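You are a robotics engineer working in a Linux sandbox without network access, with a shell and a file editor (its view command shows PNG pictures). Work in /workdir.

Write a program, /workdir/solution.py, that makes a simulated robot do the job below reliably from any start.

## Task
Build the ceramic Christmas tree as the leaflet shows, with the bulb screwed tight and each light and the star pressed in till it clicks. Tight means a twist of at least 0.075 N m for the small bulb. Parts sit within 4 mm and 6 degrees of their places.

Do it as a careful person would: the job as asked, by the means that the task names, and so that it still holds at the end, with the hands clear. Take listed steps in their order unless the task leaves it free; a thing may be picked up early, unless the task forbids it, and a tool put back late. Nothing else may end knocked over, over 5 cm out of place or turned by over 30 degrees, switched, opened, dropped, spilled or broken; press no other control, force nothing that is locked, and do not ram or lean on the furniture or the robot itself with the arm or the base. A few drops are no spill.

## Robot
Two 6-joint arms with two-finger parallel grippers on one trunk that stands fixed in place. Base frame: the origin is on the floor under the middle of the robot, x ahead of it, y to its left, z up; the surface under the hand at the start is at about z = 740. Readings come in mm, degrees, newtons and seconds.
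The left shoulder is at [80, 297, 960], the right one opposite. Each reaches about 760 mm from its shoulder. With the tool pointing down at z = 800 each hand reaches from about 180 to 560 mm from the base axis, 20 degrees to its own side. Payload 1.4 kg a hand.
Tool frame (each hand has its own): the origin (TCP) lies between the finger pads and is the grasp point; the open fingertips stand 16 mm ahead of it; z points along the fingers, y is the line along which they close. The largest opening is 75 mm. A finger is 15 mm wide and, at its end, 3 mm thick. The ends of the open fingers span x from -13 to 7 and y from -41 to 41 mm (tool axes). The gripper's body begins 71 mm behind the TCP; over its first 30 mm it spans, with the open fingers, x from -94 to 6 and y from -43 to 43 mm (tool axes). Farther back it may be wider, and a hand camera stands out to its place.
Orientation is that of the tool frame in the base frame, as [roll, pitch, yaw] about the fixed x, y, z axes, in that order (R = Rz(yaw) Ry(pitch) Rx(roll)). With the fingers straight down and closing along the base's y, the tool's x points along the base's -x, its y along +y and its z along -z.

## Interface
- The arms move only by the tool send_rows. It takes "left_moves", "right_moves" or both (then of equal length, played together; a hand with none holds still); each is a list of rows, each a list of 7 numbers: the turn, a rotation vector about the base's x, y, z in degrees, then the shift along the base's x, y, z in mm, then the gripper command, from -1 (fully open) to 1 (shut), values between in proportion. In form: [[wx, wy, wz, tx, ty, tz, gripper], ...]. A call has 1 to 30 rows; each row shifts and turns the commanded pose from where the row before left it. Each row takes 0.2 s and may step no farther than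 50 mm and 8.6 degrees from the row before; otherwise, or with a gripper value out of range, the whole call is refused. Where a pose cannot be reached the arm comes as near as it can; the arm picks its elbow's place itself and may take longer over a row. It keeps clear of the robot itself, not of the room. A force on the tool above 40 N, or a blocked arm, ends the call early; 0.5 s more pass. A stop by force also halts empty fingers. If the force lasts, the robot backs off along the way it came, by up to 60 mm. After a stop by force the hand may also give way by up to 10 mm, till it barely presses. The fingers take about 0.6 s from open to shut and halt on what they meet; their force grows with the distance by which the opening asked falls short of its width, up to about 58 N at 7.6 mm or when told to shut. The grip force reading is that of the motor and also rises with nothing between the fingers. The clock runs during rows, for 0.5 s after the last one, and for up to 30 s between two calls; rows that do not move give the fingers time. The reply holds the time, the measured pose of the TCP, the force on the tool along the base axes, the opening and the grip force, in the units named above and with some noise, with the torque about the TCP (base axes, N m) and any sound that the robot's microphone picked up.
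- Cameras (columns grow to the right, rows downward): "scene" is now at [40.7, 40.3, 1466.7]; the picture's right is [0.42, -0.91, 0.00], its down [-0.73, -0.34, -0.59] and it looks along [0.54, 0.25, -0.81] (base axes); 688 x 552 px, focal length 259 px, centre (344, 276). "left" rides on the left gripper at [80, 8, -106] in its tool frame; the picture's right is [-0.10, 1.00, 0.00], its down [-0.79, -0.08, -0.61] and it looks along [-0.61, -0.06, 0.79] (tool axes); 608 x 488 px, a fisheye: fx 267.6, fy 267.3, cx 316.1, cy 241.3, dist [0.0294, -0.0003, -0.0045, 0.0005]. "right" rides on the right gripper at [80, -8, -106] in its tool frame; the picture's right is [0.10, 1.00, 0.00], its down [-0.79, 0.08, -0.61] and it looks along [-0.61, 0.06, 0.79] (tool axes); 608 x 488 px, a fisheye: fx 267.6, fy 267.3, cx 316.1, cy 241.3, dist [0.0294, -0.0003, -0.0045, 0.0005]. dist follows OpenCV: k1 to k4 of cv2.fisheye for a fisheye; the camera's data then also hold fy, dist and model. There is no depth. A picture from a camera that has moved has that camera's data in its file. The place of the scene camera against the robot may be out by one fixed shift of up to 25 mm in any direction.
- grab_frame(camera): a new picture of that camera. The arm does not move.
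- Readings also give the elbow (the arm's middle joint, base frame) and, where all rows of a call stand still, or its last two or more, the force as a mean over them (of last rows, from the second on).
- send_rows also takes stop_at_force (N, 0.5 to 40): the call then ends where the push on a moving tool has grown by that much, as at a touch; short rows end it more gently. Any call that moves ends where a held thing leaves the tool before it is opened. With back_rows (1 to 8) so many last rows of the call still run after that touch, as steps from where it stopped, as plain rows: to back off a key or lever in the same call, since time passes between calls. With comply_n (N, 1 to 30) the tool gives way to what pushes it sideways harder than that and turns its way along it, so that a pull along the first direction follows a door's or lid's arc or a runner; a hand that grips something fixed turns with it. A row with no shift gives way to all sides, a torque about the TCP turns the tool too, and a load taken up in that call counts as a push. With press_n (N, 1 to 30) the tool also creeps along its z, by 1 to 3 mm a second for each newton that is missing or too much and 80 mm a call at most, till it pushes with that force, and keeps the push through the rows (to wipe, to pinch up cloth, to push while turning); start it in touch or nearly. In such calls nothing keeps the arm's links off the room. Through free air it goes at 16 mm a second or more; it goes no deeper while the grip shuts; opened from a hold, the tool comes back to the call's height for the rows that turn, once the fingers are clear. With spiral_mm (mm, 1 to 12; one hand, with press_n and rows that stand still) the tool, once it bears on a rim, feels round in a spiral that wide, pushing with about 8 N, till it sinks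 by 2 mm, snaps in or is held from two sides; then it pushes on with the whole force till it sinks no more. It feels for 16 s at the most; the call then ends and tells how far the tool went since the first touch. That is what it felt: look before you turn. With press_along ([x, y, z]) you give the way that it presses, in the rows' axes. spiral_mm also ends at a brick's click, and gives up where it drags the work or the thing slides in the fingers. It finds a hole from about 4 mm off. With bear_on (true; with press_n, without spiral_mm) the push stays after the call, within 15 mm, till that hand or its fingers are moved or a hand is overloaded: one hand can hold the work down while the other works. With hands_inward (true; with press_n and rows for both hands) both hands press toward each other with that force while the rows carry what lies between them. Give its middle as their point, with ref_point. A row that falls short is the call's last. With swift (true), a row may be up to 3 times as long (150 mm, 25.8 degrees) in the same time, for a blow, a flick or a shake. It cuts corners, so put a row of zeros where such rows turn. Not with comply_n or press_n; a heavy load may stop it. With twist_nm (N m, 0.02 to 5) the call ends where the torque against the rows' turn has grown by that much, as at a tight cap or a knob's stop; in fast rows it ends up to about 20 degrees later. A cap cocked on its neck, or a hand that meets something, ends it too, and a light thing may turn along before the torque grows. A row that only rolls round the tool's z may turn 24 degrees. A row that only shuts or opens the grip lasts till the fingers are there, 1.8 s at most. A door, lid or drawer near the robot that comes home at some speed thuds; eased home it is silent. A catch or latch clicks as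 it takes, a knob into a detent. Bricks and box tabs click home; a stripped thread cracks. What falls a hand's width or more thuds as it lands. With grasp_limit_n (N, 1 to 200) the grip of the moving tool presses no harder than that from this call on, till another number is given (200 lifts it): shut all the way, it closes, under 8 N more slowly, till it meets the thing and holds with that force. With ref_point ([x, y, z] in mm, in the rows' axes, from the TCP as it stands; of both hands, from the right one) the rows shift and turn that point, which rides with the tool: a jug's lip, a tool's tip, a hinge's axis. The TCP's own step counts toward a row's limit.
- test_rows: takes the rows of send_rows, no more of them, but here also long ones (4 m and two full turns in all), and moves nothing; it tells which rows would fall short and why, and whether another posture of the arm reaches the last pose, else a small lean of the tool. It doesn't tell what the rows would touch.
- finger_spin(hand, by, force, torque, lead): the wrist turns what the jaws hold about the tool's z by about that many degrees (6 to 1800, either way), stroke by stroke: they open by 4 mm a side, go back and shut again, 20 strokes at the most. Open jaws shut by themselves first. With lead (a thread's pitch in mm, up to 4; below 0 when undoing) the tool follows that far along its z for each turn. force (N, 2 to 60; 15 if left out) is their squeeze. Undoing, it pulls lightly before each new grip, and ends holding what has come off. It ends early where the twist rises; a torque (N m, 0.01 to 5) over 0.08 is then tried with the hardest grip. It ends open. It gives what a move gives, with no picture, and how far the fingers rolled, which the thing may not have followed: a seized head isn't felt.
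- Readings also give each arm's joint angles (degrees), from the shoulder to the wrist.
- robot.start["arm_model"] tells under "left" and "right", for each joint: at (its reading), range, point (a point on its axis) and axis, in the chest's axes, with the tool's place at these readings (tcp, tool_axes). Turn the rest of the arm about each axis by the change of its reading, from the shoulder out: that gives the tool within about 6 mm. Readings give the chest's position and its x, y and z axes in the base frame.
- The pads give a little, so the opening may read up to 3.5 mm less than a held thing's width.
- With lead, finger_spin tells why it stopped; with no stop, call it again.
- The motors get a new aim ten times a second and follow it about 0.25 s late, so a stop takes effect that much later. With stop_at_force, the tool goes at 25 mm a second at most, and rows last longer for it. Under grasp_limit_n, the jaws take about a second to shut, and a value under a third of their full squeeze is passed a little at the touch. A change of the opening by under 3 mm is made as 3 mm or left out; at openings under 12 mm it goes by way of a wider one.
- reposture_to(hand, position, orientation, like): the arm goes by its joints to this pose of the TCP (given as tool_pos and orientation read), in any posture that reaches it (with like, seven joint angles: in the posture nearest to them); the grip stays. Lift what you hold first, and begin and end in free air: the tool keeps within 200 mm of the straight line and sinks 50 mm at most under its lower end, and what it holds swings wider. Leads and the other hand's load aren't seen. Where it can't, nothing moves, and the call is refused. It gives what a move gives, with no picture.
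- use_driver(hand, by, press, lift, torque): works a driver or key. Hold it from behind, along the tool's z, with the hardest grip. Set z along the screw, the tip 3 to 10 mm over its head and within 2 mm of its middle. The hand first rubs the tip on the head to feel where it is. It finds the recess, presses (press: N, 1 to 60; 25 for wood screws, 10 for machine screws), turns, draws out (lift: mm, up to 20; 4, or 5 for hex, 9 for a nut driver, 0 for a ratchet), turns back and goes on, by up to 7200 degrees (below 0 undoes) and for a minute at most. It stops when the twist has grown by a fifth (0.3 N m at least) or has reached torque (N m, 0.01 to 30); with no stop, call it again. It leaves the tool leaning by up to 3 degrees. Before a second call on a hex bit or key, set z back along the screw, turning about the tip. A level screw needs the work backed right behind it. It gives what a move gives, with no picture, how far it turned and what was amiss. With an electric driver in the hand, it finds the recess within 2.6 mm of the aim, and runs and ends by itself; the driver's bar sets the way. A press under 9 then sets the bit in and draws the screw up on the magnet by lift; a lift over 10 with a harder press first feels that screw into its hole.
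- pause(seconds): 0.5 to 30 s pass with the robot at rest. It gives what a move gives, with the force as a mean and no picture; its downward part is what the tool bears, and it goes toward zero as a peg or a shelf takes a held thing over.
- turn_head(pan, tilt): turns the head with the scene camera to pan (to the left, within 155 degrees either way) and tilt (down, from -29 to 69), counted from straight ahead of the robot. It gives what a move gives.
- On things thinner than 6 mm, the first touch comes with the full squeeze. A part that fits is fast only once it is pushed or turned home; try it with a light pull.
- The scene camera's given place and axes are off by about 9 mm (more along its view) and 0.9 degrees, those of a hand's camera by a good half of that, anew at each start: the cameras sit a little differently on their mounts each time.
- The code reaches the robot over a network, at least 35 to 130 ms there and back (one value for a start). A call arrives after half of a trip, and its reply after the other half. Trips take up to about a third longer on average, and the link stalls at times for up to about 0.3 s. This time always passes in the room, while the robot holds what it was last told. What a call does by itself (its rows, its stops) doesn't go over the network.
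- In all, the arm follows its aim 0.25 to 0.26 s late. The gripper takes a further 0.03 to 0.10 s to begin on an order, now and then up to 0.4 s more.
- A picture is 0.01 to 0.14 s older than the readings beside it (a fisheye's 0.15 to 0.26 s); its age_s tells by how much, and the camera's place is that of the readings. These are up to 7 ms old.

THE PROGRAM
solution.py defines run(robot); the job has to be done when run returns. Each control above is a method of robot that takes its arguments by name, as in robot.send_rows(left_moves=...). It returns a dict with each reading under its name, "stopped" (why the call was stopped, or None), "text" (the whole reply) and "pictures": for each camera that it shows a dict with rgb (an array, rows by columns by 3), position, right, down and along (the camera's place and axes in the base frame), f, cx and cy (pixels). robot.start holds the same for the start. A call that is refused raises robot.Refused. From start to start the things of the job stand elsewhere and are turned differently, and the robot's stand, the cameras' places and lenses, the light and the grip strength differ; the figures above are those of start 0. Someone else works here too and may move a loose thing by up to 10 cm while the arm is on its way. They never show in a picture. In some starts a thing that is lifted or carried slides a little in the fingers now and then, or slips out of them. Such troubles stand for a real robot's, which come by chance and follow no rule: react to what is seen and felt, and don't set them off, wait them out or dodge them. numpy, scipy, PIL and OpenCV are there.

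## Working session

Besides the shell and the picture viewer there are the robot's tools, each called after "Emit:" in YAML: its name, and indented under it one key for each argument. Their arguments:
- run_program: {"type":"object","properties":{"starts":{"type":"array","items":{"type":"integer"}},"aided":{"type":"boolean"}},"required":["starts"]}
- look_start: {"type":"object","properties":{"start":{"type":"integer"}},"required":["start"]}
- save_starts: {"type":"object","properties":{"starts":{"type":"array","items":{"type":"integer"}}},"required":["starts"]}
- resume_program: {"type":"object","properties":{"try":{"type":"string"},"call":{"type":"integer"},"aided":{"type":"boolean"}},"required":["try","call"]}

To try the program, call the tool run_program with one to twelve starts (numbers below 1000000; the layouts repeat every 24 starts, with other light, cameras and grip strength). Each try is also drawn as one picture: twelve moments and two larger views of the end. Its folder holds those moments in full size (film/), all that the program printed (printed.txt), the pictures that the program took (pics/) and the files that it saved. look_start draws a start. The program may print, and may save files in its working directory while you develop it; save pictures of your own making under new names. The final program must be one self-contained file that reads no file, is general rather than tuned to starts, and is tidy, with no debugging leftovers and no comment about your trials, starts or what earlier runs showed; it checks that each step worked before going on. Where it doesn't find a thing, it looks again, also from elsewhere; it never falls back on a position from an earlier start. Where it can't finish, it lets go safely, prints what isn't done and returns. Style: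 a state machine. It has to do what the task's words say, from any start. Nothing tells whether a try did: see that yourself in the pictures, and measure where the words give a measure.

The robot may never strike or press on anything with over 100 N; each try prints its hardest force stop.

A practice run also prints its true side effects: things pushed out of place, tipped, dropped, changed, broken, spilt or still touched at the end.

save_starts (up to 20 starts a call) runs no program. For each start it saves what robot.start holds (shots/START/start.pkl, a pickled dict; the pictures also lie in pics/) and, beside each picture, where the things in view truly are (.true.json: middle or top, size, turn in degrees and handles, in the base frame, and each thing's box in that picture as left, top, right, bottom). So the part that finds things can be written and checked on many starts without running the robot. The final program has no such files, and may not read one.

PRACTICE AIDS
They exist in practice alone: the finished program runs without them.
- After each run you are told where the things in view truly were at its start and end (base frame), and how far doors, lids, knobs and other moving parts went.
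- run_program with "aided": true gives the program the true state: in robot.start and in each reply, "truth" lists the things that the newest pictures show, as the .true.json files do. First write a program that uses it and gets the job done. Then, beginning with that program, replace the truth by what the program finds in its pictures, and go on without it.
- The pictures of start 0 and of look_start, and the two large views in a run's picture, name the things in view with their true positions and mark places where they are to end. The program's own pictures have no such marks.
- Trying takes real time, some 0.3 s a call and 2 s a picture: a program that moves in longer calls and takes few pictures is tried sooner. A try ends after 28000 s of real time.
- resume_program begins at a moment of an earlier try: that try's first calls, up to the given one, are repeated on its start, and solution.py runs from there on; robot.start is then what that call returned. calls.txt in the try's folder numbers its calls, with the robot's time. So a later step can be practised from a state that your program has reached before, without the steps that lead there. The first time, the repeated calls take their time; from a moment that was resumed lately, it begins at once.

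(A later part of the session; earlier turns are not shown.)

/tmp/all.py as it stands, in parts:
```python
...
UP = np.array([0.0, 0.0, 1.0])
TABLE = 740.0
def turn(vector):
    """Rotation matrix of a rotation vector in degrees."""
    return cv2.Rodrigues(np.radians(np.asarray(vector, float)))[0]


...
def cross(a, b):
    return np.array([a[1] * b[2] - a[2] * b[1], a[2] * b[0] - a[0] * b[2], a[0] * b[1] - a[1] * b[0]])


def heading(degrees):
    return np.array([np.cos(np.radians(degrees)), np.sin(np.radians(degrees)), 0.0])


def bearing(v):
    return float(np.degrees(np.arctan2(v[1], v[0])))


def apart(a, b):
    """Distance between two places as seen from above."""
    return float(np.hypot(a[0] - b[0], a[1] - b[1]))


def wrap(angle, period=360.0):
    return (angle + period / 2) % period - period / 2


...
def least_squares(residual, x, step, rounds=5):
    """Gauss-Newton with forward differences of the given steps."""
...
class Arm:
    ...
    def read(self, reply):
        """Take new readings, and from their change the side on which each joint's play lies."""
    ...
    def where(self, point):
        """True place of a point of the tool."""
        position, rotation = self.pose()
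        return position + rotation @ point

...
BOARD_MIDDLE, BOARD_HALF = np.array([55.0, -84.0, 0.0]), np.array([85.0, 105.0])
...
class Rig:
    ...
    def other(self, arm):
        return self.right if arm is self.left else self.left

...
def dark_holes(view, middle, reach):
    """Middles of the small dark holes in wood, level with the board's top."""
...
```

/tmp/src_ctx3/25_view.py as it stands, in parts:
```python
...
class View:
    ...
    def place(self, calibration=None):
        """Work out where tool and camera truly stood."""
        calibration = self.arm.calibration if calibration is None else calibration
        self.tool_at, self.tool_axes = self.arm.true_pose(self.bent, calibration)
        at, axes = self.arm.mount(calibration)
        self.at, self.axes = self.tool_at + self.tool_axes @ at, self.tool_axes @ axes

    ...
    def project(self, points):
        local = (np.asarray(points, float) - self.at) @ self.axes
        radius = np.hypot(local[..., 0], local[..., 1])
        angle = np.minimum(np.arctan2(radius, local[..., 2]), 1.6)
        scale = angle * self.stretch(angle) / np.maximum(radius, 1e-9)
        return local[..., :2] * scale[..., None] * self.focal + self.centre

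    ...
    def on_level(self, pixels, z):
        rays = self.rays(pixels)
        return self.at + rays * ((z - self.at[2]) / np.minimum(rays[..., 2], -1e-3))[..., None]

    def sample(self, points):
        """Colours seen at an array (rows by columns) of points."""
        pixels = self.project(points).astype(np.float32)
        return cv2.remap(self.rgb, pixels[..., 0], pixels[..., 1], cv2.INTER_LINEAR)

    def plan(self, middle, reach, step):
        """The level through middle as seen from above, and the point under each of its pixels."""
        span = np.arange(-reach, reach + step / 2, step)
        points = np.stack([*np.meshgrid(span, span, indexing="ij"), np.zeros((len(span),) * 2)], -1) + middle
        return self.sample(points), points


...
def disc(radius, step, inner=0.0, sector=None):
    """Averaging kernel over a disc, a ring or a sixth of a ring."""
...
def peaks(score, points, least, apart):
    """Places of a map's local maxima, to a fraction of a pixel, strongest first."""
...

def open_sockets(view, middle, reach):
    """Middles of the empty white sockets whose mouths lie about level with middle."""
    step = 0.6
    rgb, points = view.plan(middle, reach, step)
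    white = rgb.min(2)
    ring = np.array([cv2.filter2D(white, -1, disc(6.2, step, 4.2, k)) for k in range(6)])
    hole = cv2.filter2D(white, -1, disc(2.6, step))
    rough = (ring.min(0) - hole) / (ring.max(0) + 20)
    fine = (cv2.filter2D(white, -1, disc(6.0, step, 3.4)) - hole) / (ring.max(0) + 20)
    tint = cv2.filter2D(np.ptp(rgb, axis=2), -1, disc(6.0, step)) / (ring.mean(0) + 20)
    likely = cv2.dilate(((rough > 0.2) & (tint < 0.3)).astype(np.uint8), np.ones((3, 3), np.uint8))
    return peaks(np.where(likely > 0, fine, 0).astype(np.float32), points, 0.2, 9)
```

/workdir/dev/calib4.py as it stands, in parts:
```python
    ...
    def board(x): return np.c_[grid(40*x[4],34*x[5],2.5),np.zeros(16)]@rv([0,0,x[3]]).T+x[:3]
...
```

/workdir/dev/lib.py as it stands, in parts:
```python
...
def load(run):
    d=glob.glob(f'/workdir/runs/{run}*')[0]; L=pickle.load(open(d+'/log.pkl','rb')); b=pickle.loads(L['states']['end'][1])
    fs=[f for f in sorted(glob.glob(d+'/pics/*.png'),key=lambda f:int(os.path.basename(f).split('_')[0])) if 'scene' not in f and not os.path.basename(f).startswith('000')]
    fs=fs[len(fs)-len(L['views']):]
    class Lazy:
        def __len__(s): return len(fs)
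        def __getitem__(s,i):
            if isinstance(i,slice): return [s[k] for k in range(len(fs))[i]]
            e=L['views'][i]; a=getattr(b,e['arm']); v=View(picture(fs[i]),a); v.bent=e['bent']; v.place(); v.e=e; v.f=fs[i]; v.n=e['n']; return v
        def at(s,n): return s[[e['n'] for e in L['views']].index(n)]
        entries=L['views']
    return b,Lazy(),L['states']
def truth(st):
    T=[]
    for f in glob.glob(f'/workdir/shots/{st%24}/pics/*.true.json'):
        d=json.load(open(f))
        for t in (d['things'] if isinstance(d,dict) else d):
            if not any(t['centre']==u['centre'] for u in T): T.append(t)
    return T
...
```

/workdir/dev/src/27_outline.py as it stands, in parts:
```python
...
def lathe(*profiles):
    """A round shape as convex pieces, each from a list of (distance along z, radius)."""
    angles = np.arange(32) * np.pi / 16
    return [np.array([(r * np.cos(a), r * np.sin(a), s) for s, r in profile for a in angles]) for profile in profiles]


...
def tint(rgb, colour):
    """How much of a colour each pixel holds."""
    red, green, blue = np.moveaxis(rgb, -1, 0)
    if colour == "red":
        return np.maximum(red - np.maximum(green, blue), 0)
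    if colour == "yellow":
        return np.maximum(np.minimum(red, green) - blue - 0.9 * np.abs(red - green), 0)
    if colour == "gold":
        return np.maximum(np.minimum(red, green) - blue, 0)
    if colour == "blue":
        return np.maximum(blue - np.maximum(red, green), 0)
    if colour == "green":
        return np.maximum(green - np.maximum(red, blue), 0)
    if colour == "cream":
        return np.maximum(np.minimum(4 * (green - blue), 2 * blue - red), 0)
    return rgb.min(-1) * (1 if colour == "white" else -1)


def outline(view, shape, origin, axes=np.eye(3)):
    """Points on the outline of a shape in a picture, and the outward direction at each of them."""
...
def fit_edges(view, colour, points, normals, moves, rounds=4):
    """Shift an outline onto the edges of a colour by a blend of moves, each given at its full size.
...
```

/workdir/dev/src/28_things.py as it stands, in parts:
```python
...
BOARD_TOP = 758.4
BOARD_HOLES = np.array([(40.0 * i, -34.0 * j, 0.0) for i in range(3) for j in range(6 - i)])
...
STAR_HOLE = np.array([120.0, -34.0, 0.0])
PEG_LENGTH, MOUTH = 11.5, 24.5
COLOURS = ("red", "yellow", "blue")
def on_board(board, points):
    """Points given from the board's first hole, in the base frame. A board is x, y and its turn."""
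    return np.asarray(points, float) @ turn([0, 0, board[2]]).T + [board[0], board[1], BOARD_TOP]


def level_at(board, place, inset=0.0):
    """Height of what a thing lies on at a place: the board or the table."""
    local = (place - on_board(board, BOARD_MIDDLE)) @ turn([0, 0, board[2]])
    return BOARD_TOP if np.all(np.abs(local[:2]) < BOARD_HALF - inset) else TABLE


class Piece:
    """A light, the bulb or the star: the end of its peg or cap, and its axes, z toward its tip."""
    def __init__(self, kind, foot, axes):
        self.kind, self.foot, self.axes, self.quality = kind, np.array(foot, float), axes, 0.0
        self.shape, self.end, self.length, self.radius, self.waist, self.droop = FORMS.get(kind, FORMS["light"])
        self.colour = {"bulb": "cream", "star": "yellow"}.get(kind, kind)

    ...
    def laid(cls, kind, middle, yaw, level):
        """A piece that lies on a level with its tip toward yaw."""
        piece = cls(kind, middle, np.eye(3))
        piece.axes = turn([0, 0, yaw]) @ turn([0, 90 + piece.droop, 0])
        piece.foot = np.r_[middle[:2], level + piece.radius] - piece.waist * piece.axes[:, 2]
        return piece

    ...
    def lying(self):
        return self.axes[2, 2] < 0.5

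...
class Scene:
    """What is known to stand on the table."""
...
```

View /tmp/m.png

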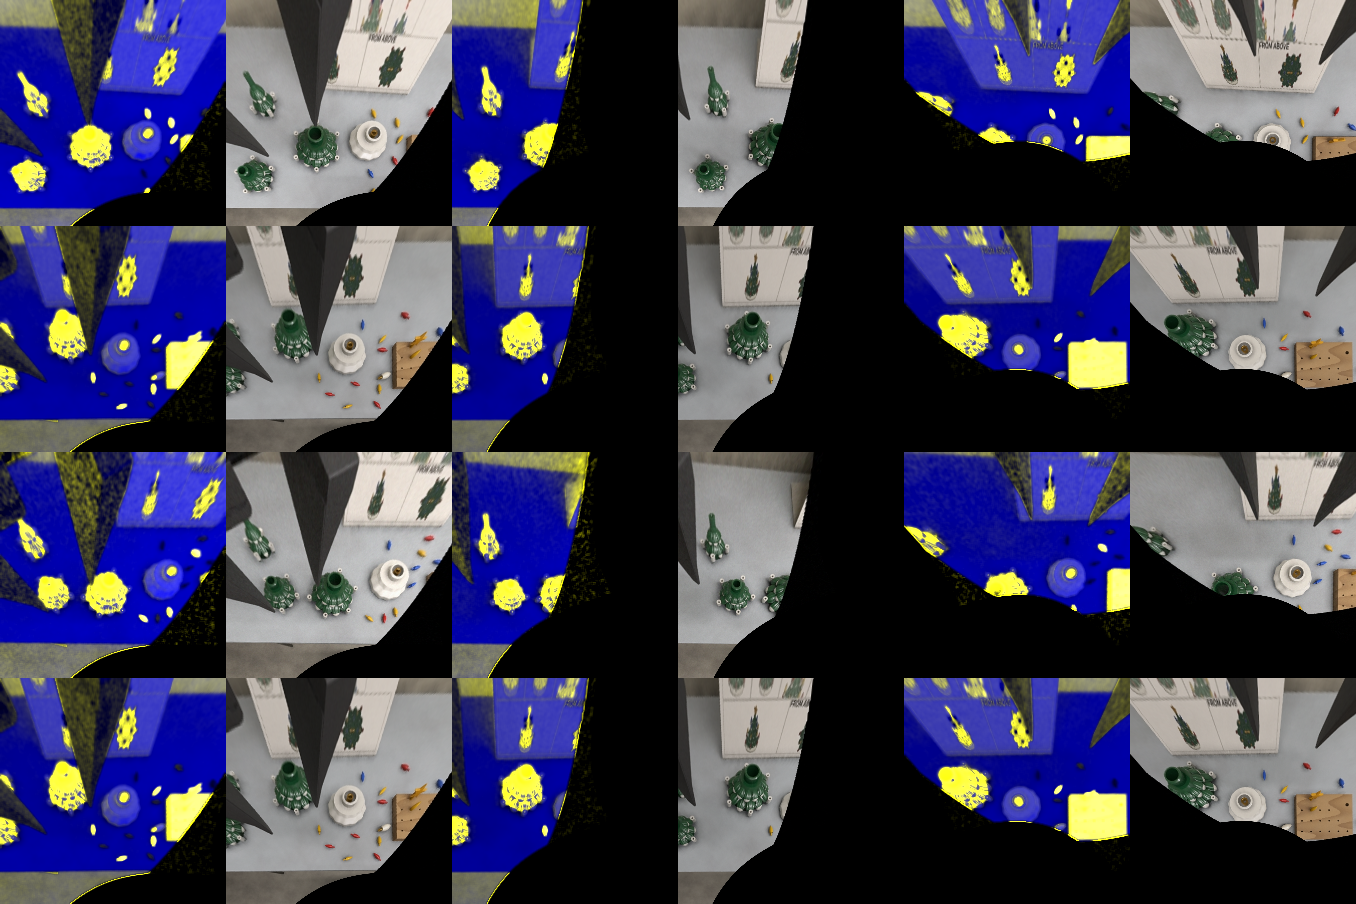

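```bash
cd /workdir/dev; sed -i "s|d=glob.glob(f'/workdir/runs/{run}\*')\[0\]|d=sorted(glob.glob(f'/workdir/runs/{run}*'),key=len)[0]|" lib.py
python3 - <<'E'
s=open('src/25_view.py').read()
a=s.index('def open_sockets'); s=s[:a].rstrip()+'\n'
open('src/25_view.py','w').write(s)
s=open('src/27_outline.py').read()
s=s.replace("np.maximum(np.minimum(4 * (green - blue), 2 * blue - red), 0)","np.minimum(blue + 3 * (red - blue), 3 * blue - red)")
open('src/27_outline.py','w').write(s)
E
cat > src/50_find.py <<'E'


# ---------------------------------------------------------------- finding things

LEAST_TINT = {"red": 0.4, "yellow": 0.2, "blue": 0.24, "gold": 0.25, "green": 0.1}


def coloured(rgb, colour):
    """Which pixels are of a colour."""
    red, green, blue = np.moveaxis(rgb, -1, 0)
    top = rgb.max(-1) + 15
    if colour == "cream":
        return (top > 110) & (red - blue < 0.2 * top) & ((red - blue > 0.045 * top) | (blue > 240))
    if colour == "gold":
        return (tint(rgb, "gold") > 0.15 * top) & (tint(rgb, "yellow") > 0.07 * top) & (red > green)
    return (tint(rgb, colour) > LEAST_TINT[colour] * top) & ((red > green) | (colour != "yellow"))


def patches(view, colour):
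    """The pixels of each patch of a colour."""
    mask = coloured(cv2.GaussianBlur(view.rgb, (0, 0), 0.8), colour).astype(np.uint8)
    mask = cv2.morphologyEx(mask, cv2.MORPH_CLOSE, np.ones((3, 3), np.uint8))
    count, labels, stats, _ = cv2.connectedComponentsWithStats(mask)
    return [np.argwhere(labels == k)[:, ::-1].astype(float) for k in range(1, count)
            if 12 < stats[k, cv2.CC_STAT_AREA] < 6000]


def on_table(place):
    return 170 < place[0] < 830 and -440 < place[1] < 950


def refine(view, piece, reach, swing):
    """The piece moved along what it rests on, by up to reach, and turned by up to swing, onto its edges."""
    points, normals = outline(view, piece.shape, piece.foot, piece.axes)
    moves = [[reach, 0, 0], [0, reach, 0]] + [np.cross(np.radians(swing) * UP, points - piece.middle)] * (swing > 0)
    shares, score, part = fit_edges(view, piece.colour, points, normals, np.broadcast_arrays(points, *moves)[1:])
    spin = turn(UP * swing * shares[-1])
    middle = piece.middle + np.r_[reach * shares[:2], 0]
    fitted = Piece(piece.kind, middle + spin @ (piece.foot - piece.middle), spin @ piece.axes)
    fitted.score, fitted.part = score, part
    fitted.quality = part ** 4 / np.linalg.norm(middle - view.at)
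    return fitted


def best_fit(view, guesses, reach, swing):
    """The best of the guesses, each laid onto the edges, or None if none has edges nearly all round."""
    fits = [refine(view, guess, reach, swing * (guess.lying or guess.kind == "star")) for guess in guesses]
    best = max(fits, key=lambda fit: fit.score)
    return refine(view, best, 1.5, 5 * (best.lying or best.kind == "star")) if best.part > 0.6 else None


def covered(view, piece):
    """How many pixels the piece would cover."""
    return cv2.contourArea(cv2.convexHull(view.project(piece.foot + piece.shape[-1] @ piece.axes.T).astype(np.float32)))


def lights_in(view, scene, colours=COLOURS):
    """The loose lights in a picture: lying on the table or the board, or standing in the board."""
    others = [tier.foot + tier.axes @ tier.mouths()[k] + 10 * UP for tier in scene.tiers for k in tier.filled]
    others = view.project(np.array(others + [scene.star.middle] * (scene.star is not None)).reshape(-1, 3))
    holes, found = on_board(scene.board, BOARD_HOLES), []
    for colour in colours:
        for pixels in patches(view, colour):
            level = level_at(scene.board, view.on_level(pixels.mean(0), BOARD_TOP + 6))
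            points = view.on_level(pixels, level + 6)
            middle = points.mean(0)
            if not on_table(middle) or np.linalg.norm(middle - view.at) > 520 or np.any(cdist(others, pixels) < 1.5):
                continue
            yaw = bearing(np.linalg.eigh(np.cov(points[:, :2].T))[1][:, 1])
            guesses = [Piece.laid(colour, middle - 2 * heading(way), way, level) for way in (yaw, yaw + 180)]
            waist = view.on_level(pixels.mean(0), BOARD_TOP + 11)
            guesses += [Piece(colour, hole - PEG_LENGTH * UP, np.eye(3)) for hole in holes if apart(hole, waist) < 9]
            if 0.45 < len(pixels) / covered(view, guesses[0]) < 2.4:
                found.append(best_fit(view, guesses, 4, 20))
    return [light for light in found if light is not None and light.part > 0.7]


def bulbs_in(view, scene):
    """What may be the bulb in a picture: a brass cap with cream glass beside it."""
    found = []
    for pixels in patches(view, "gold"):
        level = level_at(scene.board, view.on_level(pixels.mean(0), BOARD_TOP + 12))
        points = view.on_level(pixels, level + 12)
        cap = points.mean(0)
        if not on_table(cap) or np.linalg.norm(cap - view.at) > 520 or not 3 < np.ptp(points, axis=0).max() < 24:
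            continue
        yaws = np.arange(0, 360, 10)
        lanes = [[cap + s * heading(yaw) + side * heading(yaw + 90) for s in range(14, 38, 4)
                  for side in (-19, -4, 0, 4, 19)] for yaw in yaws]
        cream = coloured(view.sample(np.array(lanes)).reshape(len(yaws), -1, 5, 3).mean(1), "cream")
        score = cream[:, 1:4].sum(1) - cream[:, [0, 4]].sum(1)
        if score.max() >= 2:
            yaw = bearing(sum(heading(yaw) for yaw in yaws[score == score.max()]))
            found.append(best_fit(view, [Piece.laid("bulb", cap + 20 * heading(yaw), yaw, level)], 6, 20))
    return [bulb for bulb in found if bulb is not None]


def stars_in(view, scene):
    """The star in a picture, where it stands in the board."""
    foot = on_board(scene.board, STAR_HOLE) - PEG_LENGTH * UP
    if np.linalg.norm(foot - view.at) > 450:
        return []
    star = best_fit(view, [Piece("star", foot, turn([0, 0, yaw])) for yaw in range(0, 180, 30)], 4, 20)
    return [star] if star else []


def distinct(pieces):
    """Of pieces seen more than once, the best sighting of each, best first."""
    kept = []
    for piece in sorted(pieces, key=lambda piece: -piece.quality):
        if all(apart(piece.middle, other.middle) > (18 if piece.kind == other.kind else 8) for other in kept):
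            kept.append(piece)
    return kept


def solid(views, colour, level):
    """Map of how deep each place on a level lies inside things of a colour, by all pictures, and those places."""
    votes, step = 0, 4
    for view in views:
        rgb, points = view.plan(np.array([500.0, 300.0, level]), 660, step)
        mask = cv2.morphologyEx(coloured(cv2.blur(rgb, (2, 2)), colour).astype(np.uint8), cv2.MORPH_CLOSE,
                                cv2.getStructuringElement(cv2.MORPH_ELLIPSE, (7, 7))) > 0
        near = np.linalg.norm(points - view.at, axis=2) < 650
        votes = votes + near * np.where(mask, 1.0, -1.5 * (rgb.min(2) > 95))
    x, y = points[..., 0], points[..., 1]
    inside = (votes > 0) & (x > 230) & (x < 900) & (y > -350) & (y < 900)
    return step * cv2.distanceTransform(inside.astype(np.uint8), cv2.DIST_L2, 5), points


def discs(views, colour, level, leaflet=None):
    """Middles and radii of the round things of a colour that cross a level, largest first."""
    depth, points = solid(views, colour, level)
    if leaflet is not None:
        depth[np.all(np.abs(points - leaflet[0])[..., :2] < leaflet[2] + [10, 0], axis=2)] = 0
    found = []
    while depth.max() > 20:
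        radius = depth.max()
        peak = points[np.unravel_index(depth.argmax(), depth.shape)]
        distance = np.linalg.norm(points - peak, axis=2)
        found.append((points[(distance < 15) & (depth > radius - 4)].mean(0), radius))
        depth[distance < 1.3 * radius + 25] = 0
    return found


def find_leaflet(views):
    """The box that the leaflet stands in, or None."""
    depth, points = solid(views, "cream", TABLE)
    _, labels, stats, middles = cv2.connectedComponentsWithStats((depth > 12).astype(np.uint8))
    for label in 1 + np.argsort(-stats[1:, cv2.CC_STAT_AREA]):
        sheet = points[labels == label]
        front = sheet[sheet[:, 0] < sheet[:, 0].min() + 30]
        if 220 < np.ptp(front[:, 1]) < 450 and front[0, 0] > 480:
            low, high = front[:, 1].min() - 20, front[:, 1].max() + 20
            return np.array([sheet[:, 0].min() - 16 + 150, (low + high) / 2, 1030]), 0.0, np.array([150, (high - low) / 2])
    return None


def open_sockets(view, middle, reach):
    """Middles of the empty white sockets whose mouths lie about level with middle."""
    step = 0.6
    rgb, points = view.plan(middle, reach, step)
    white = rgb.min(2)
    ring = np.array([cv2.filter2D(white, -1, disc(6.2, step, 4.2, k)) for k in range(6)])
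    hole = cv2.filter2D(white, -1, disc(2.6, step))
    rough = (ring.min(0) - hole) / (ring.max(0) + 20)
    fine = (cv2.filter2D(white, -1, disc(6.0, step, 3.4)) - hole) / (ring.max(0) + 20)
    likely = (rough > 0.1) & (ring.min(0) > 90) & (ring.min(0) > 0.7 * ring.max(0))
    likely = cv2.dilate(likely.astype(np.uint8), np.ones((3, 3), np.uint8))
    return peaks(np.where(likely > 0, fine, 0).astype(np.float32), points, 0.12, 9)


def fit_tier(view, tier, reach):
    """Place a tier by its sockets and the lights in them, within reach of where it was. Returns how many were seen."""
    level = tier.foot[2] + MOUTH
    marks = list(open_sockets(view, tier.foot + MOUTH * UP, tier.ring + reach + 10))
    if tier.filled:
        for pixels in patches(view, tier.colour):
            guess = Piece(tier.colour, view.on_level(pixels.mean(0), level + 11) - (11 + PEG_LENGTH) * UP, np.eye(3))
            if abs(apart(guess.foot, tier.foot) - tier.ring) < reach + 5 and len(pixels) > 0.6 * covered(view, guess):
                guess.shape = guess.shape[1:]
                light = refine(view, guess, 4, 0)
                marks += [light.foot + PEG_LENGTH * UP] * int(light.part > 0.7)
    marks, period, best = np.array(marks).reshape(-1, 3), 360 / tier.count, None
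    for a, b in itertools.permutations(marks, 2):
        if 0.9 * tier.ring < apart(a, b) < 1.6 * tier.ring:
            middle = (a + b) / 2 + cross(UP, b - a) / 2 / np.tan(np.radians(period / 2))
            yaw = tier.yaw + wrap(bearing(a - middle) - tier.yaw, period)
            radius = apart(a, middle)
            distance = cdist(marks, [middle + radius * heading(yaw + period * k) for k in range(tier.count)])
            near = distance.min(1) < 5
            merit = near.sum() - apart(middle, tier.foot) / 100 - abs(radius - tier.ring) / 10
            if abs(radius / tier.ring - 1) < 0.1 and apart(middle, tier.foot) < reach and (not best or merit > best[0]):
                best = merit, middle, yaw, view.project(marks[near]), distance.argmin(1)[near]
    if best is None:
        return 0
    _, middle, yaw, pixels, numbers = best

    def residual(x):
        mouths = tier.mouths()[numbers] @ turn([0, 0, x[3]]).T + x[:3]
        return np.r_[(view.project(mouths) - pixels).ravel() / 0.5, (x[2] - tier.foot[2]) / 1.5]

    x, _ = least_squares(residual, [*middle[:2], tier.foot[2], yaw], np.full(4, 0.05))
    tier.foot, tier.axes, tier.lift = np.r_[x[:2], tier.foot[2]], turn([0, 0, x[3]]), x[2] - tier.foot[2]
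    return len(numbers)


def fit_base(view, base, reach):
    """Place the base by the inner rim of its collar. Returns whether that was seen."""
    top = base.foot + base.height * UP
    points, normals = outline(view, lathe([(0, 20.3)]), top)
    shares, _, part = fit_edges(view, "dark", points, normals, [[reach, 0, 0], [0, reach, 0]])
    if part > 0.6:
        base.foot = base.foot + np.r_[reach * shares, 0]
    return part > 0.6
E
sed -i 's/self.kind, self.foot, self.axes, self.quality = kind, np.array(foot, float), axes, 0.0/self.kind, self.foot, self.axes = kind, np.array(foot, float), axes\n        self.score = self.part = self.quality = 0.0/' src/28_things.py
cat > t_find.py <<'E'
from lib import *
import time
for run in sys.argv[1:] or ('026_start0','027_start2','027_start15','027_start22','027_start1'):
    b,V,S=load(run); st=int(run.split('start')[1]); T=truth(st); sc=Scene(); sc.board=b.scene.board
    vs=[V[i] for i,e in enumerate(V.entries) if e['state']=='survey'][:10]; t=time.time()
    stars=distinct([s for v in vs for s in stars_in(v,sc)]); sc.star=stars[0] if stars else None; t1=time.time()
    per=[lights_in(v,sc) for v in vs]; L=distinct([l for p in per for l in p]); t2=time.time()
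    allb=[l for v in vs for l in bulbs_in(v,sc)]; B=distinct(allb); t3=time.time()
    leaf=find_leaflet(vs); G=discs(vs,'green',762,leaf); C=discs(vs,'cream',758,leaf); t4=time.time()
    print(run,[sum(l.kind==c for l in L) for c in COLOURS],np.diff([t,t1,t2,t3,t4]),'star',[(s.foot-on_board(sc.board,STAR_HOLE),round(s.yaw-sc.board[2]),round(s.part,2)) for s in stars],'leaf',leaf and (leaf[0][0]-150,leaf[0][1],leaf[2][1]))
    E=[]
    for l in L:
        c=l.foot+20*l.axes[:,2]; t=min([t for t in T if l.kind in t['name']] or [None],key=lambda t:apart(t['centre'],c) if t else 0); n=sum(apart(m.middle,l.middle)<10 for p in per for m in p); flips=sum(apart(m.middle,l.middle)<10 and abs(wrap(m.yaw-l.yaw))>90 for p in per for m in p)
        if t and apart(t['centre'],c)<25: E.append([*(c-t['centre']),wrap(l.yaw-t['yaw'])*l.lying,l.part,n,flips])
        else: print('   extra',l.kind,c,round(l.yaw),round(l.part,2),n,flips)
    E=np.array(E); print('  offs',E[:,:2].mean(0),'sd',E[:,:2].std(0),'yaw',E[:,3].round(),'z',abs(E[:,2]).max().round(1),'part',E[:,4].min().round(2),'n',E[:,5].astype(int),'flips',E[:,6].sum())
    o=np.r_[E[:,:2].mean(0),0]; tb=[t for t in T if 'bulb' in t['name']][0]
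    print('  bulb',[((x.middle-tb['centre']-o).round(1)[:2],round(x.yaw),round(x.part,2)) for x in allb])
    for c,r in G+C:
        t=min([t for t in T if 'tree' in t['name']],key=lambda t:apart(t['centre'],c)); print('  disc',round(r),t['name'][:6],(c-t['centre']-o)[:2].round(),end=';')
    print()
    for tier in sc.tiers:
        t=[t for t in T if tier.kind[:5] in t['name'] and 'tier' in t['name']][0]; tc=np.array(t['centre'])-6.4*heading(t['yaw'])*(tier.count==5); r=[]
        for v in vs:
            tier.foot=np.r_[tc[:2]+8,740]; n=fit_tier(v,tier,25)
            if n: r.append((n,*(tier.foot-tc-o)[:2].round(1),round(tier.lift,1),round(wrap(tier.yaw-t['yaw'],360/tier.count))))
        print('   ',tier.kind,[tuple(map(float,x)) for x in r])
    t=[t for t in T if 'base' in t['name']][0]; r=[]
    for v in vs:
        sc.base.foot=np.r_[np.array(t['centre'][:2])+o[:2]+4,740]
        if np.linalg.norm(sc.base.foot-v.at)<450 and fit_base(v,sc.base,10): r.append((sc.base.foot-t['centre']-o)[:2].round(1))
    print('    base',*r)
E
python3 t_find.py
```

```text
Traceback (most recent call last):
  File "/workdir/dev/t_find.py", line 7, in <module>
    per=[lights_in(v,sc) for v in vs]; L=distinct([l for p in per for l in p]); t2=time.time()
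         ~~~~~~~~~^^^^^^
  File "/tmp/all.py", line 1029, in lights_in
    found.append(best_fit(view, guesses, 4, 20))
                 ~~~~~~~~^^^^^^^^^^^^^^^^^^^^^^
  File "/tmp/all.py", line 1002, in best_fit
    fits = [refine(view, guess, reach, swing * (guess.lying or guess.kind == "star")) for guess in guesses]
            ~~~~~~^^^^^^^^^^^^^^^^^^^^^^^^^^^^^^^^^^^^^^^^^^^^^^^^^^^^^^^^^^^^^^^^^^^
  File "/tmp/all.py", line 990, in refine
    moves = [[reach, 0, 0], [0, reach, 0]] + [np.cross(np.radians(swing) * UP, points - piece.middle)] * (swing > 0)
                                             ~~~~~~~~~~~~~~~~~~~~~~~~~~~~~~~~~~~~~~~~~~~~~~~~~~~~~~~~~~^~~~~~~~~~~~~
TypeError: can't multiply sequence by non-int of type 'numpy.bool'
```

```bash
cd /workdir/dev; sed -i 's/return self.axes\[2, 2\] < 0.5/return bool(self.axes[2, 2] < 0.5)/' src/28_things.py; python3 t_find.py
```

```text
026_start0 [6, 6, 4] [0.39 1.6  0.74 0.96] star [(array([  1.54,  -0.4 , -11.5 ]), 89, np.float64(1.0))] leaf (np.float64(676.0), np.float64(282.0), np.float64(222.0))
   extra blue [536.73 -80.03 745.85] -133 1.0 5 1
   extra blue [248.43  95.43 745.85] -70 1.0 3 0
   extra red [ 667.37 -130.73  745.85] -170 1.0 3 1
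   extra blue [371.63  89.61 745.85] -157 1.0 2 0
   extra yellow [485.17  -6.76 764.25] 89 0.97 1 0
  offs [12.02 -5.68] sd [2.71 2.41] yaw [-1. -1. -0. -1.  0. -1. -0. -0. -0. -0. -0.] z 0.1 part 1.0 n [3 5 2 4 5 6 1 4 3 3 2] flips 2.0
  bulb [(array([-3.1,  0.1]), -72, np.float64(1.0)), (array([-2.1,  1.3]), -74, np.float64(1.0)), (array([-0.1,  1.5]), -65, np.float64(1.0)), (array([410.3, 229.4]), 142, np.float64(0.65))]
  disc 74 large  [6. 2.];  disc 53 middle [15.  0.];  disc 34 small  [9. 2.];  disc 66 tree b [5. 0.];
    large tier [(6.0, 4.4, 3.5, -0.9, 0.0), (5.0, 7.0, 2.0, -3.1, 0.0), (3.0, 9.5, 1.6, -2.0, 0.0), (3.0, 7.2, -0.5, -1.9, 0.0), (2.0, 3.0, -0.7, -0.4, 0.0)]
    middle tier [(4.0, 7.2, 4.4, -0.7, -1.0), (5.0, 10.4, 4.1, -1.8, -1.0)]
    small tier [(3.0, 12.2, 1.7, -1.0, -1.0), (3.0, 14.3, -0.7, -2.1, -1.0), (3.0, 10.9, 1.7, -1.5, -1.0)]
    base [ 0.9 -3.8] [1.3 1.3] [2.1 2.5] [ 3.  -2.2]
027_start2 [6, 6, 4] [0.24 1.33 0.52 0.86] star [(array([  1.04,   0.95, -11.5 ]), 90, np.float64(1.0))] leaf (np.float64(720.0), np.float64(306.0), np.float64(222.0))
   extra blue [ 503.34 -170.42  745.85] 94 1.0 4 0
   extra blue [383.85 360.49 745.85] 2 1.0 2 0
   extra blue [430.57 125.87 745.85] -31 1.0 5 0
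   extra blue [369.   144.68 745.85] 166 1.0 4 0
   extra yellow [527.53  21.52 764.25] 2 1.0 1 0
  offs [ 2.36 -2.08] sd [1.92 1.02] yaw [-1. -0. -1. -0. -1. -0. -1. -1. -0. -0. -2.] z 0.1 part 1.0 n [5 3 3 4 2 3 4 4 4 2 4] flips 2.0
  bulb [(array([-1. , -0.2]), -109, np.float64(1.0)), (array([-1.8,  1. ]), -109, np.float64(1.0)), (array([-1., -1.]), -113, np.float64(1.0))]
  disc 73 large  [ 4. -0.];  disc 51 middle [2. 4.];  disc 35 small  [ 5. -4.];  disc 66 tree b [6. 4.];
    large tier [(4.0, 5.3, 0.7, -1.6, -1.0), (4.0, 6.0, -1.2, -2.4, -1.0), (4.0, 9.0, -1.0, -2.9, -1.0), (3.0, 9.8, -4.2, -3.2, -1.0), (6.0, 7.6, -2.8, -3.7, -1.0), (3.0, 4.1, -2.1, -1.5, -1.0)]
    middle tier [(3.0, 4.8, 1.6, -0.4, 0.0), (4.0, 7.4, 0.5, -3.0, 0.0), (5.0, 10.5, 0.5, -4.9, 0.0), (2.0, 6.3, -2.4, -1.1, 0.0)]
    small tier [(3.0, 11.9, -3.7, -3.1, 0.0), (3.0, 7.6, -3.6, -1.0, -1.0)]
    base [ 1.2 -2.7] [ 4.3 -2.5] [ 3.5 -3.2]
027_start15 [6, 7, 5] [0.32 1.23 0.3  0.74] star [(array([  0.67,  -0.94, -11.5 ]), 90, np.float64(0.96))] leaf (np.float64(764.0), np.float64(126.0), np.float64(222.0))
   extra blue [533.96  45.08 745.85] -62 1.0 4 0
   extra blue [632.95 -67.59 745.85] 72 1.0 3 0
   extra blue [605.06  28.48 745.85] -75 1.0 4 0
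   extra blue [692.28 148.38 745.85] -179 1.0 2 1
   extra blue [588.53  36.28 745.85] -74 1.0 1 0
   extra yellow [658.65  27.99 745.85] -92 0.88 1 0
  offs [-10.62   0.74] sd [3.56 4.03] yaw [-1. -1. -0. -0. 89. -1. -1. -1. -1. -1. -1. -1.] z 0.1 part 1.0 n [3 2 1 2 2 4 3 2 3 2 2 2] flips 2.0
  bulb [(array([1.7, 0.8]), 38, np.float64(1.0))]
  disc 73 large  [-2.  3.];  disc 55 middle [-3. 11.];  disc 32 small  [7. 9.];  disc 62 tree b [0. 3.];  disc 34 middle [-212.  292.];  disc 32 middle [-214.  182.];  disc 28 tree b [-283.  -99.];  disc 28 tree b [-283.  -33.];  disc 28 large  [-218.   88.];  disc 28 middle [-217.  -43.];  disc 28 middle [-216.   64.];  disc 26 tree b [-286. -191.];  disc 25 large  [-213.   -7.];  disc 24 tree b [-287. -447.];  disc 24 tree b [-285. -385.];  disc 24 tree b [-285. -325.];  disc 24 tree b [-287. -269.];  disc 24 tree b [-280.   30.];  disc 24 small  [-79. 228.];  disc 24 small  [-13. 228.];  disc 24 small  [ 47. 228.];  disc 24 small  [107. 228.];  disc 24 small  [167. 226.];  disc 24 small  [225. 226.];
    large tier [(2.0, 7.0, -3.7, -0.9, -1.0), (5.0, 1.2, -0.0, -3.4, -1.0), (5.0, -0.4, 1.6, -4.9, -1.0), (3.0, -0.4, 6.0, -0.8, -2.0), (3.0, 4.1, 6.5, 2.9, -1.0)]
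    middle tier [(4.0, 4.1, 1.7, -0.9, -1.0), (3.0, 2.7, 4.5, -0.6, -2.0), (5.0, -0.6, 2.7, -0.3, -1.0), (2.0, 1.0, 9.2, 4.6, -2.0), (4.0, 0.7, 8.2, 6.7, -1.0)]
    small tier [(2.0, 4.8, 1.2, -0.6, -2.0), (3.0, 9.5, 9.9, 2.6, -1.0), (3.0, 9.9, 13.9, 0.7, -1.0), (2.0, 17.4, 22.8, 0.4, -1.0)]
    base [ 4.4 -4.6] [3.  4.2]
027_start22 [7, 7, 4] [0.16 1.27 0.45 0.76] star [(array([ -5.5 ,   5.15, -11.5 ]), 91, np.float64(1.0))] leaf (np.float64(732.0), np.float64(422.0), np.float64(226.0))
   extra blue [ 506.13 -177.06  745.85] 147 1.0 3 0
   extra blue [367.42 -27.71 745.85] -150 1.0 3 0
   extra blue [636.59 -43.84 745.85] 17 1.0 3 0
   extra blue [657.17 264.37 745.85] -177 1.0 3 0
   extra red [550.1  139.4  764.25] -99 1.0 1 0
   extra yellow [581.78 114.3  764.25] -130 0.8 1 0
  offs [-11.26   8.33] sd [5.3  5.69] yaw [   0.    0.   -0.    1.   -0.   -0.    0.   -0.   -0.    0.    1. -111.] z 3.8 part 1.0 n [4 4 3 3 4 3 2 3 3 3 2 2] flips 4.0
  bulb [(array([6. , 0.6]), -65, np.float64(1.0)), (array([-1.9, -5. ]), -69, np.float64(1.0)), (array([-4.6, -7. ]), -59, np.float64(1.0))]
  disc 70 large  [-8.  2.];  disc 52 middle [-10.  -8.];  disc 34 small  [-11.   3.];  disc 63 tree b [ 2. -1.];  disc 32 tree b [-275. -427.];  disc 32 tree b [-275. -353.];  disc 29 tree b [-276. -640.];  disc 29 tree b [-277. -285.];  disc 28 tree b [-277. -573.];  disc 28 tree b [-277. -509.];  disc 28 tree b [-277. -223.];  disc 28 tree b [-279. -157.];  disc 28 tree b [-279.  -93.];  disc 28 tree b [-279.  -29.];  disc 28 tree b [-279.   35.];  disc 26 tree b [-280.  123.];  disc 24 middle [-192. -282.];  disc 24 middle [-192. -184.];  disc 24 middle [-192. -122.];  disc 22 small  [ 231. -135.];  disc 21 large  [122.  18.];
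    large tier [(3.0, -0.6, 6.5, -2.2, 0.0)]
    middle tier []
    small tier []
    base [-8.6 -3.7] [-9.  -1.4] [-6.   5.6] [0.8 5.4]
027_start1 [6, 5, 4] [0.22 1.2  0.44 0.72] star [(array([  2.42,  -1.82, -11.5 ]), 90, np.float64(0.99))] leaf (np.float64(736.0), np.float64(310.0), np.float64(226.0))
   extra blue [ 491.16 -205.06  745.85] -28 1.0 3 0
   extra blue [ 603.28 -110.47  745.85] -36 1.0 5 0
   extra blue [332.76 309.88 745.85] 145 1.0 3 0
   extra blue [ 342.41 -179.51  745.85] 158 1.0 2 0
  offs [1.6  7.27] sd [2.41 1.87] yaw [ 0.  1.  1.  0. -0.  0.  0. -0.  0. 90.  1.] z 1.1 part 1.0 n [5 6 2 5 2 4 3 3 4 3 2] flips 2.0
  bulb [(array([-4.2,  7.8]), 65, np.float64(1.0)), (array([0.4, 5.7]), 65, np.float64(1.0)), (array([-3.2, -2.7]), 81, np.float64(1.0)), (array([439.1,  19.5]), -46, np.float64(0.64))]
  disc 74 large  [-6.  2.];  disc 54 middle [-12.   3.];  disc 35 small  [-4.  2.];  disc 69 tree b [-1.  1.];
    large tier [(4.0, -4.5, -2.2, -2.2, 0.0), (5.0, -4.4, -0.6, -0.8, 0.0), (4.0, -6.3, -1.6, -2.4, 0.0), (3.0, -5.8, 1.4, -1.8, 0.0), (6.0, -4.5, 2.6, -0.8, 0.0), (3.0, -3.1, 3.7, -0.4, 1.0)]
    middle tier [(4.0, -5.6, -0.6, 0.1, 0.0), (5.0, -7.7, -0.7, -0.3, 0.0)]
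    small tier [(3.0, -6.6, -3.5, -1.3, 0.0), (2.0, -3.7, 0.9, -0.0, -1.0), (3.0, -4.4, -0.0, -1.3, 0.0), (3.0, -4.1, 3.7, -1.5, -1.0), (3.0, -3.5, 5.6, -0.2, 0.0)]
    base [ 3.  -2.9] [-4.6 -2.3] [-4.8 -0.4]
```

```bash
cd /workdir/dev; cat > /tmp/t.py <<'E'
import sys; sys.path.insert(0,'/workdir/dev')
from lib import *
for run in ('026_start0','027_start2','027_start15','027_start22','027_start1'):
    b,V,S=load(run); B=b.scene.board; print(run,B); print(b.left.calibration); print(b.right.calibration)
    for v in V[:]:
        h=dark_holes(v,on_board(B,BOARD_MIDDLE),140); D=cdist(h,on_board(B,BOARD_HOLES)); ok=D.min(1)<14
        if ok.sum()>3:
            e=(h-on_board(B,BOARD_HOLES)[D.argmin(1)])[ok]; print(v.e['state'][0]+v.arm.name[0],ok.sum(),'%.1f,%.1f'%tuple(e.mean(0)[:2]),end=' | ')
    print()
E
python3 /tmp/t.py
```

```text
026_start0 [354.43  54.5   -0.59]
[ 0.86  0.21  0.35 -4.22 -0.56  0.36  1.09  0.71  1.4  -1.02 -0.11 -0.6  -1.29  1.36  1.35  0.3  -1.16]
[ 0.08 -0.3   1.15 -2.55  1.74  0.26  3.98 -3.   -9.86 -0.26 -0.41  0.08  1.38 -1.48  3.57 -0.22 -0.7 ]
cl 15 1.3,0.6 | cl 15 0.2,0.3 | cl 15 -0.1,0.0 | cl 15 -0.0,-0.1 | cl 15 -0.6,-0.3 | cl 15 0.2,-0.2 | cl 15 0.7,0.3 | cl 15 0.3,0.7 | cl 15 -0.0,-0.0 | cl 15 -1.5,-1.0 | cr 14 1.1,0.7 | cr 15 0.3,-0.7 | cr 15 -0.0,0.1 | cr 15 0.2,0.3 | cr 15 0.7,2.0 | cr 15 -1.5,-0.6 | cr 15 -0.6,-0.5 | cr 15 0.2,-0.3 | cr 15 0.7,-0.1 | cr 15 -0.5,0.2 | sr 15 -0.3,-1.1 | sr 15 0.9,0.0 | sr 5 2.1,-0.0 | sl 15 1.5,5.7 | sl 4 5.7,-0.1 | 
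027_start2 [396.5   57.2   -0.46]
[ 1.08  0.37  0.91 -2.87  0.58 -1.54  3.4  -5.21 -1.06  0.03 -0.04  0.11 -1.63  1.1   2.2  -0.06 -1.18]
[-0.35 -1.14  0.87 -0.36  0.36  3.94 -2.94 -1.16  3.76  0.19 -0.8   0.27  1.84 -1.26  0.88 -0.49  0.04]
cl 15 0.6,0.7 | cl 15 0.6,0.6 | cl 15 -0.4,-0.1 | cl 15 0.8,-1.2 | cl 15 0.5,0.2 | cl 15 -1.0,-0.0 | cl 15 -0.0,0.1 | cl 15 0.4,-0.5 | cl 15 -0.3,0.3 | cl 15 0.2,0.1 | cr 15 0.5,0.5 | cr 15 0.3,-1.6 | cr 15 0.5,0.4 | cr 15 -0.9,0.9 | cr 15 -0.3,-0.4 | cr 15 -0.1,1.0 | cr 15 -0.2,-0.1 | cr 15 0.4,-0.5 | cr 15 -0.1,-0.1 | cr 15 0.1,-0.0 | sr 15 0.4,-0.7 | sr 15 -0.1,0.5 | sr 6 1.2,1.0 | sr 7 2.4,1.6 | sl 14 0.3,3.6 | sl 9 5.1,-0.4 | 
027_start15 [436.29 -40.78  -0.53]
[ 0.39 -1.69 -0.25  2.65  2.13 -0.52 -5.17  2.88 -9.06  0.5   0.8  -0.5  -2.15 -2.68 -6.49  0.74  0.1 ]
[-1.18 -1.55  1.42  2.05 -1.62  1.46  2.39 -2.7  -3.92 -0.09 -0.45  0.47  2.35  2.38 -1.45 -0.35  0.1 ]
cl 15 -5.4,5.8 | cl 15 2.2,3.8 | cl 15 0.1,-1.3 | cl 15 0.5,-0.8 | cl 15 -1.5,1.3 | cl 15 -0.6,1.1 | cl 15 0.1,-0.1 | cl 15 -2.3,2.8 | cl 15 -0.1,0.2 | cl 15 2.4,-1.0 | cr 15 0.1,0.7 | cr 15 0.1,-1.2 | cr 15 0.1,0.2 | cr 15 0.5,0.3 | cr 15 -1.0,0.4 | cr 14 -0.4,-0.3 | cr 15 0.3,-0.2 | cr 15 -0.1,-0.1 | cr 15 -0.0,0.1 | cr 15 -0.1,-0.1 | sr 12 -2.2,-0.9 | sr 15 -1.0,1.1 | sr 4 1.1,-0.6 | sr 13 0.8,0.6 | sl 6 -1.5,12.5 | 
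027_start22 [440.56 119.22   0.4 ]
[-1.85 -0.76  0.92  2.82 -0.43 -2.55  2.98  4.24 -7.23 -0.11  0.75  0.45  3.08 -2.92 -2.87  0.16 -0.26]
[ 0.22 -2.29  1.55 -1.67 -1.81  3.77  6.67  2.36 -0.15  0.71 -0.68 -0.26 -3.12  2.82 -1.31 -1.16  0.01]
cl 14 -1.3,-0.2 | cl 13 0.2,1.1 | cl 14 -0.1,0.1 | cl 14 0.2,-0.5 | cl 14 0.1,-0.3 | cl 14 -1.5,-0.2 | cl 14 0.5,0.6 | cl 14 0.3,0.1 | cl 14 1.3,-1.2 | cl 14 -2.4,-0.3 | cr 14 -0.5,-2.9 | cr 13 1.7,-1.7 | cr 14 -0.6,0.5 | cr 14 1.1,1.2 | cr 14 -0.0,1.0 | cr 14 -0.8,-0.6 | cr 14 -0.6,-0.8 | cr 14 0.4,-0.5 | cr 14 -0.0,0.1 | sr 11 -6.1,-7.1 | sr 13 -0.6,-1.6 | sr 13 1.2,0.5 | sr 10 -0.9,-5.2 | sl 10 -10.0,-2.0 | sl 5 -11.9,-2.2 | sl 14 -4.6,5.2 | 
027_start1 [397.77  65.81   0.2 ]
[-0.19 -0.7   1.15 -1.15  2.67  0.58 -2.41 -3.52  3.87  0.02 -0.31 -0.05 -1.23 -2.82 -1.46  0.28 -0.79]
[-1.25 -0.31  0.78 -0.57 -3.57  1.99 -6.4  -0.03  0.07 -0.82 -0.29  0.06  1.42  2.58  0.16 -0.5  -0.73]
cl 14 -1.6,0.4 | cl 14 0.2,1.6 | cl 14 0.6,-0.5 | cl 14 -0.1,-0.2 | cl 14 0.0,-0.4 | cl 14 -1.2,0.8 | cl 14 0.2,0.3 | cl 14 1.0,-0.6 | cl 14 0.1,-0.1 | cl 14 -0.2,0.3 | cr 14 1.5,0.1 | cr 14 0.7,-0.6 | cr 13 0.2,0.3 | cr 14 -0.5,-0.6 | cr 13 -0.2,-0.0 | cr 14 -0.2,1.5 | cr 14 0.3,-0.3 | cr 14 -0.5,-0.1 | cr 14 -0.6,-0.1 | cr 14 1.0,-0.2 | sr 12 -4.0,1.2 | sr 14 0.1,1.5 | sr 9 2.5,-1.7 | sr 7 -2.5,-0.9 | sl 13 -4.7,-0.3 | sl 9 -1.5,3.5 | 
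```

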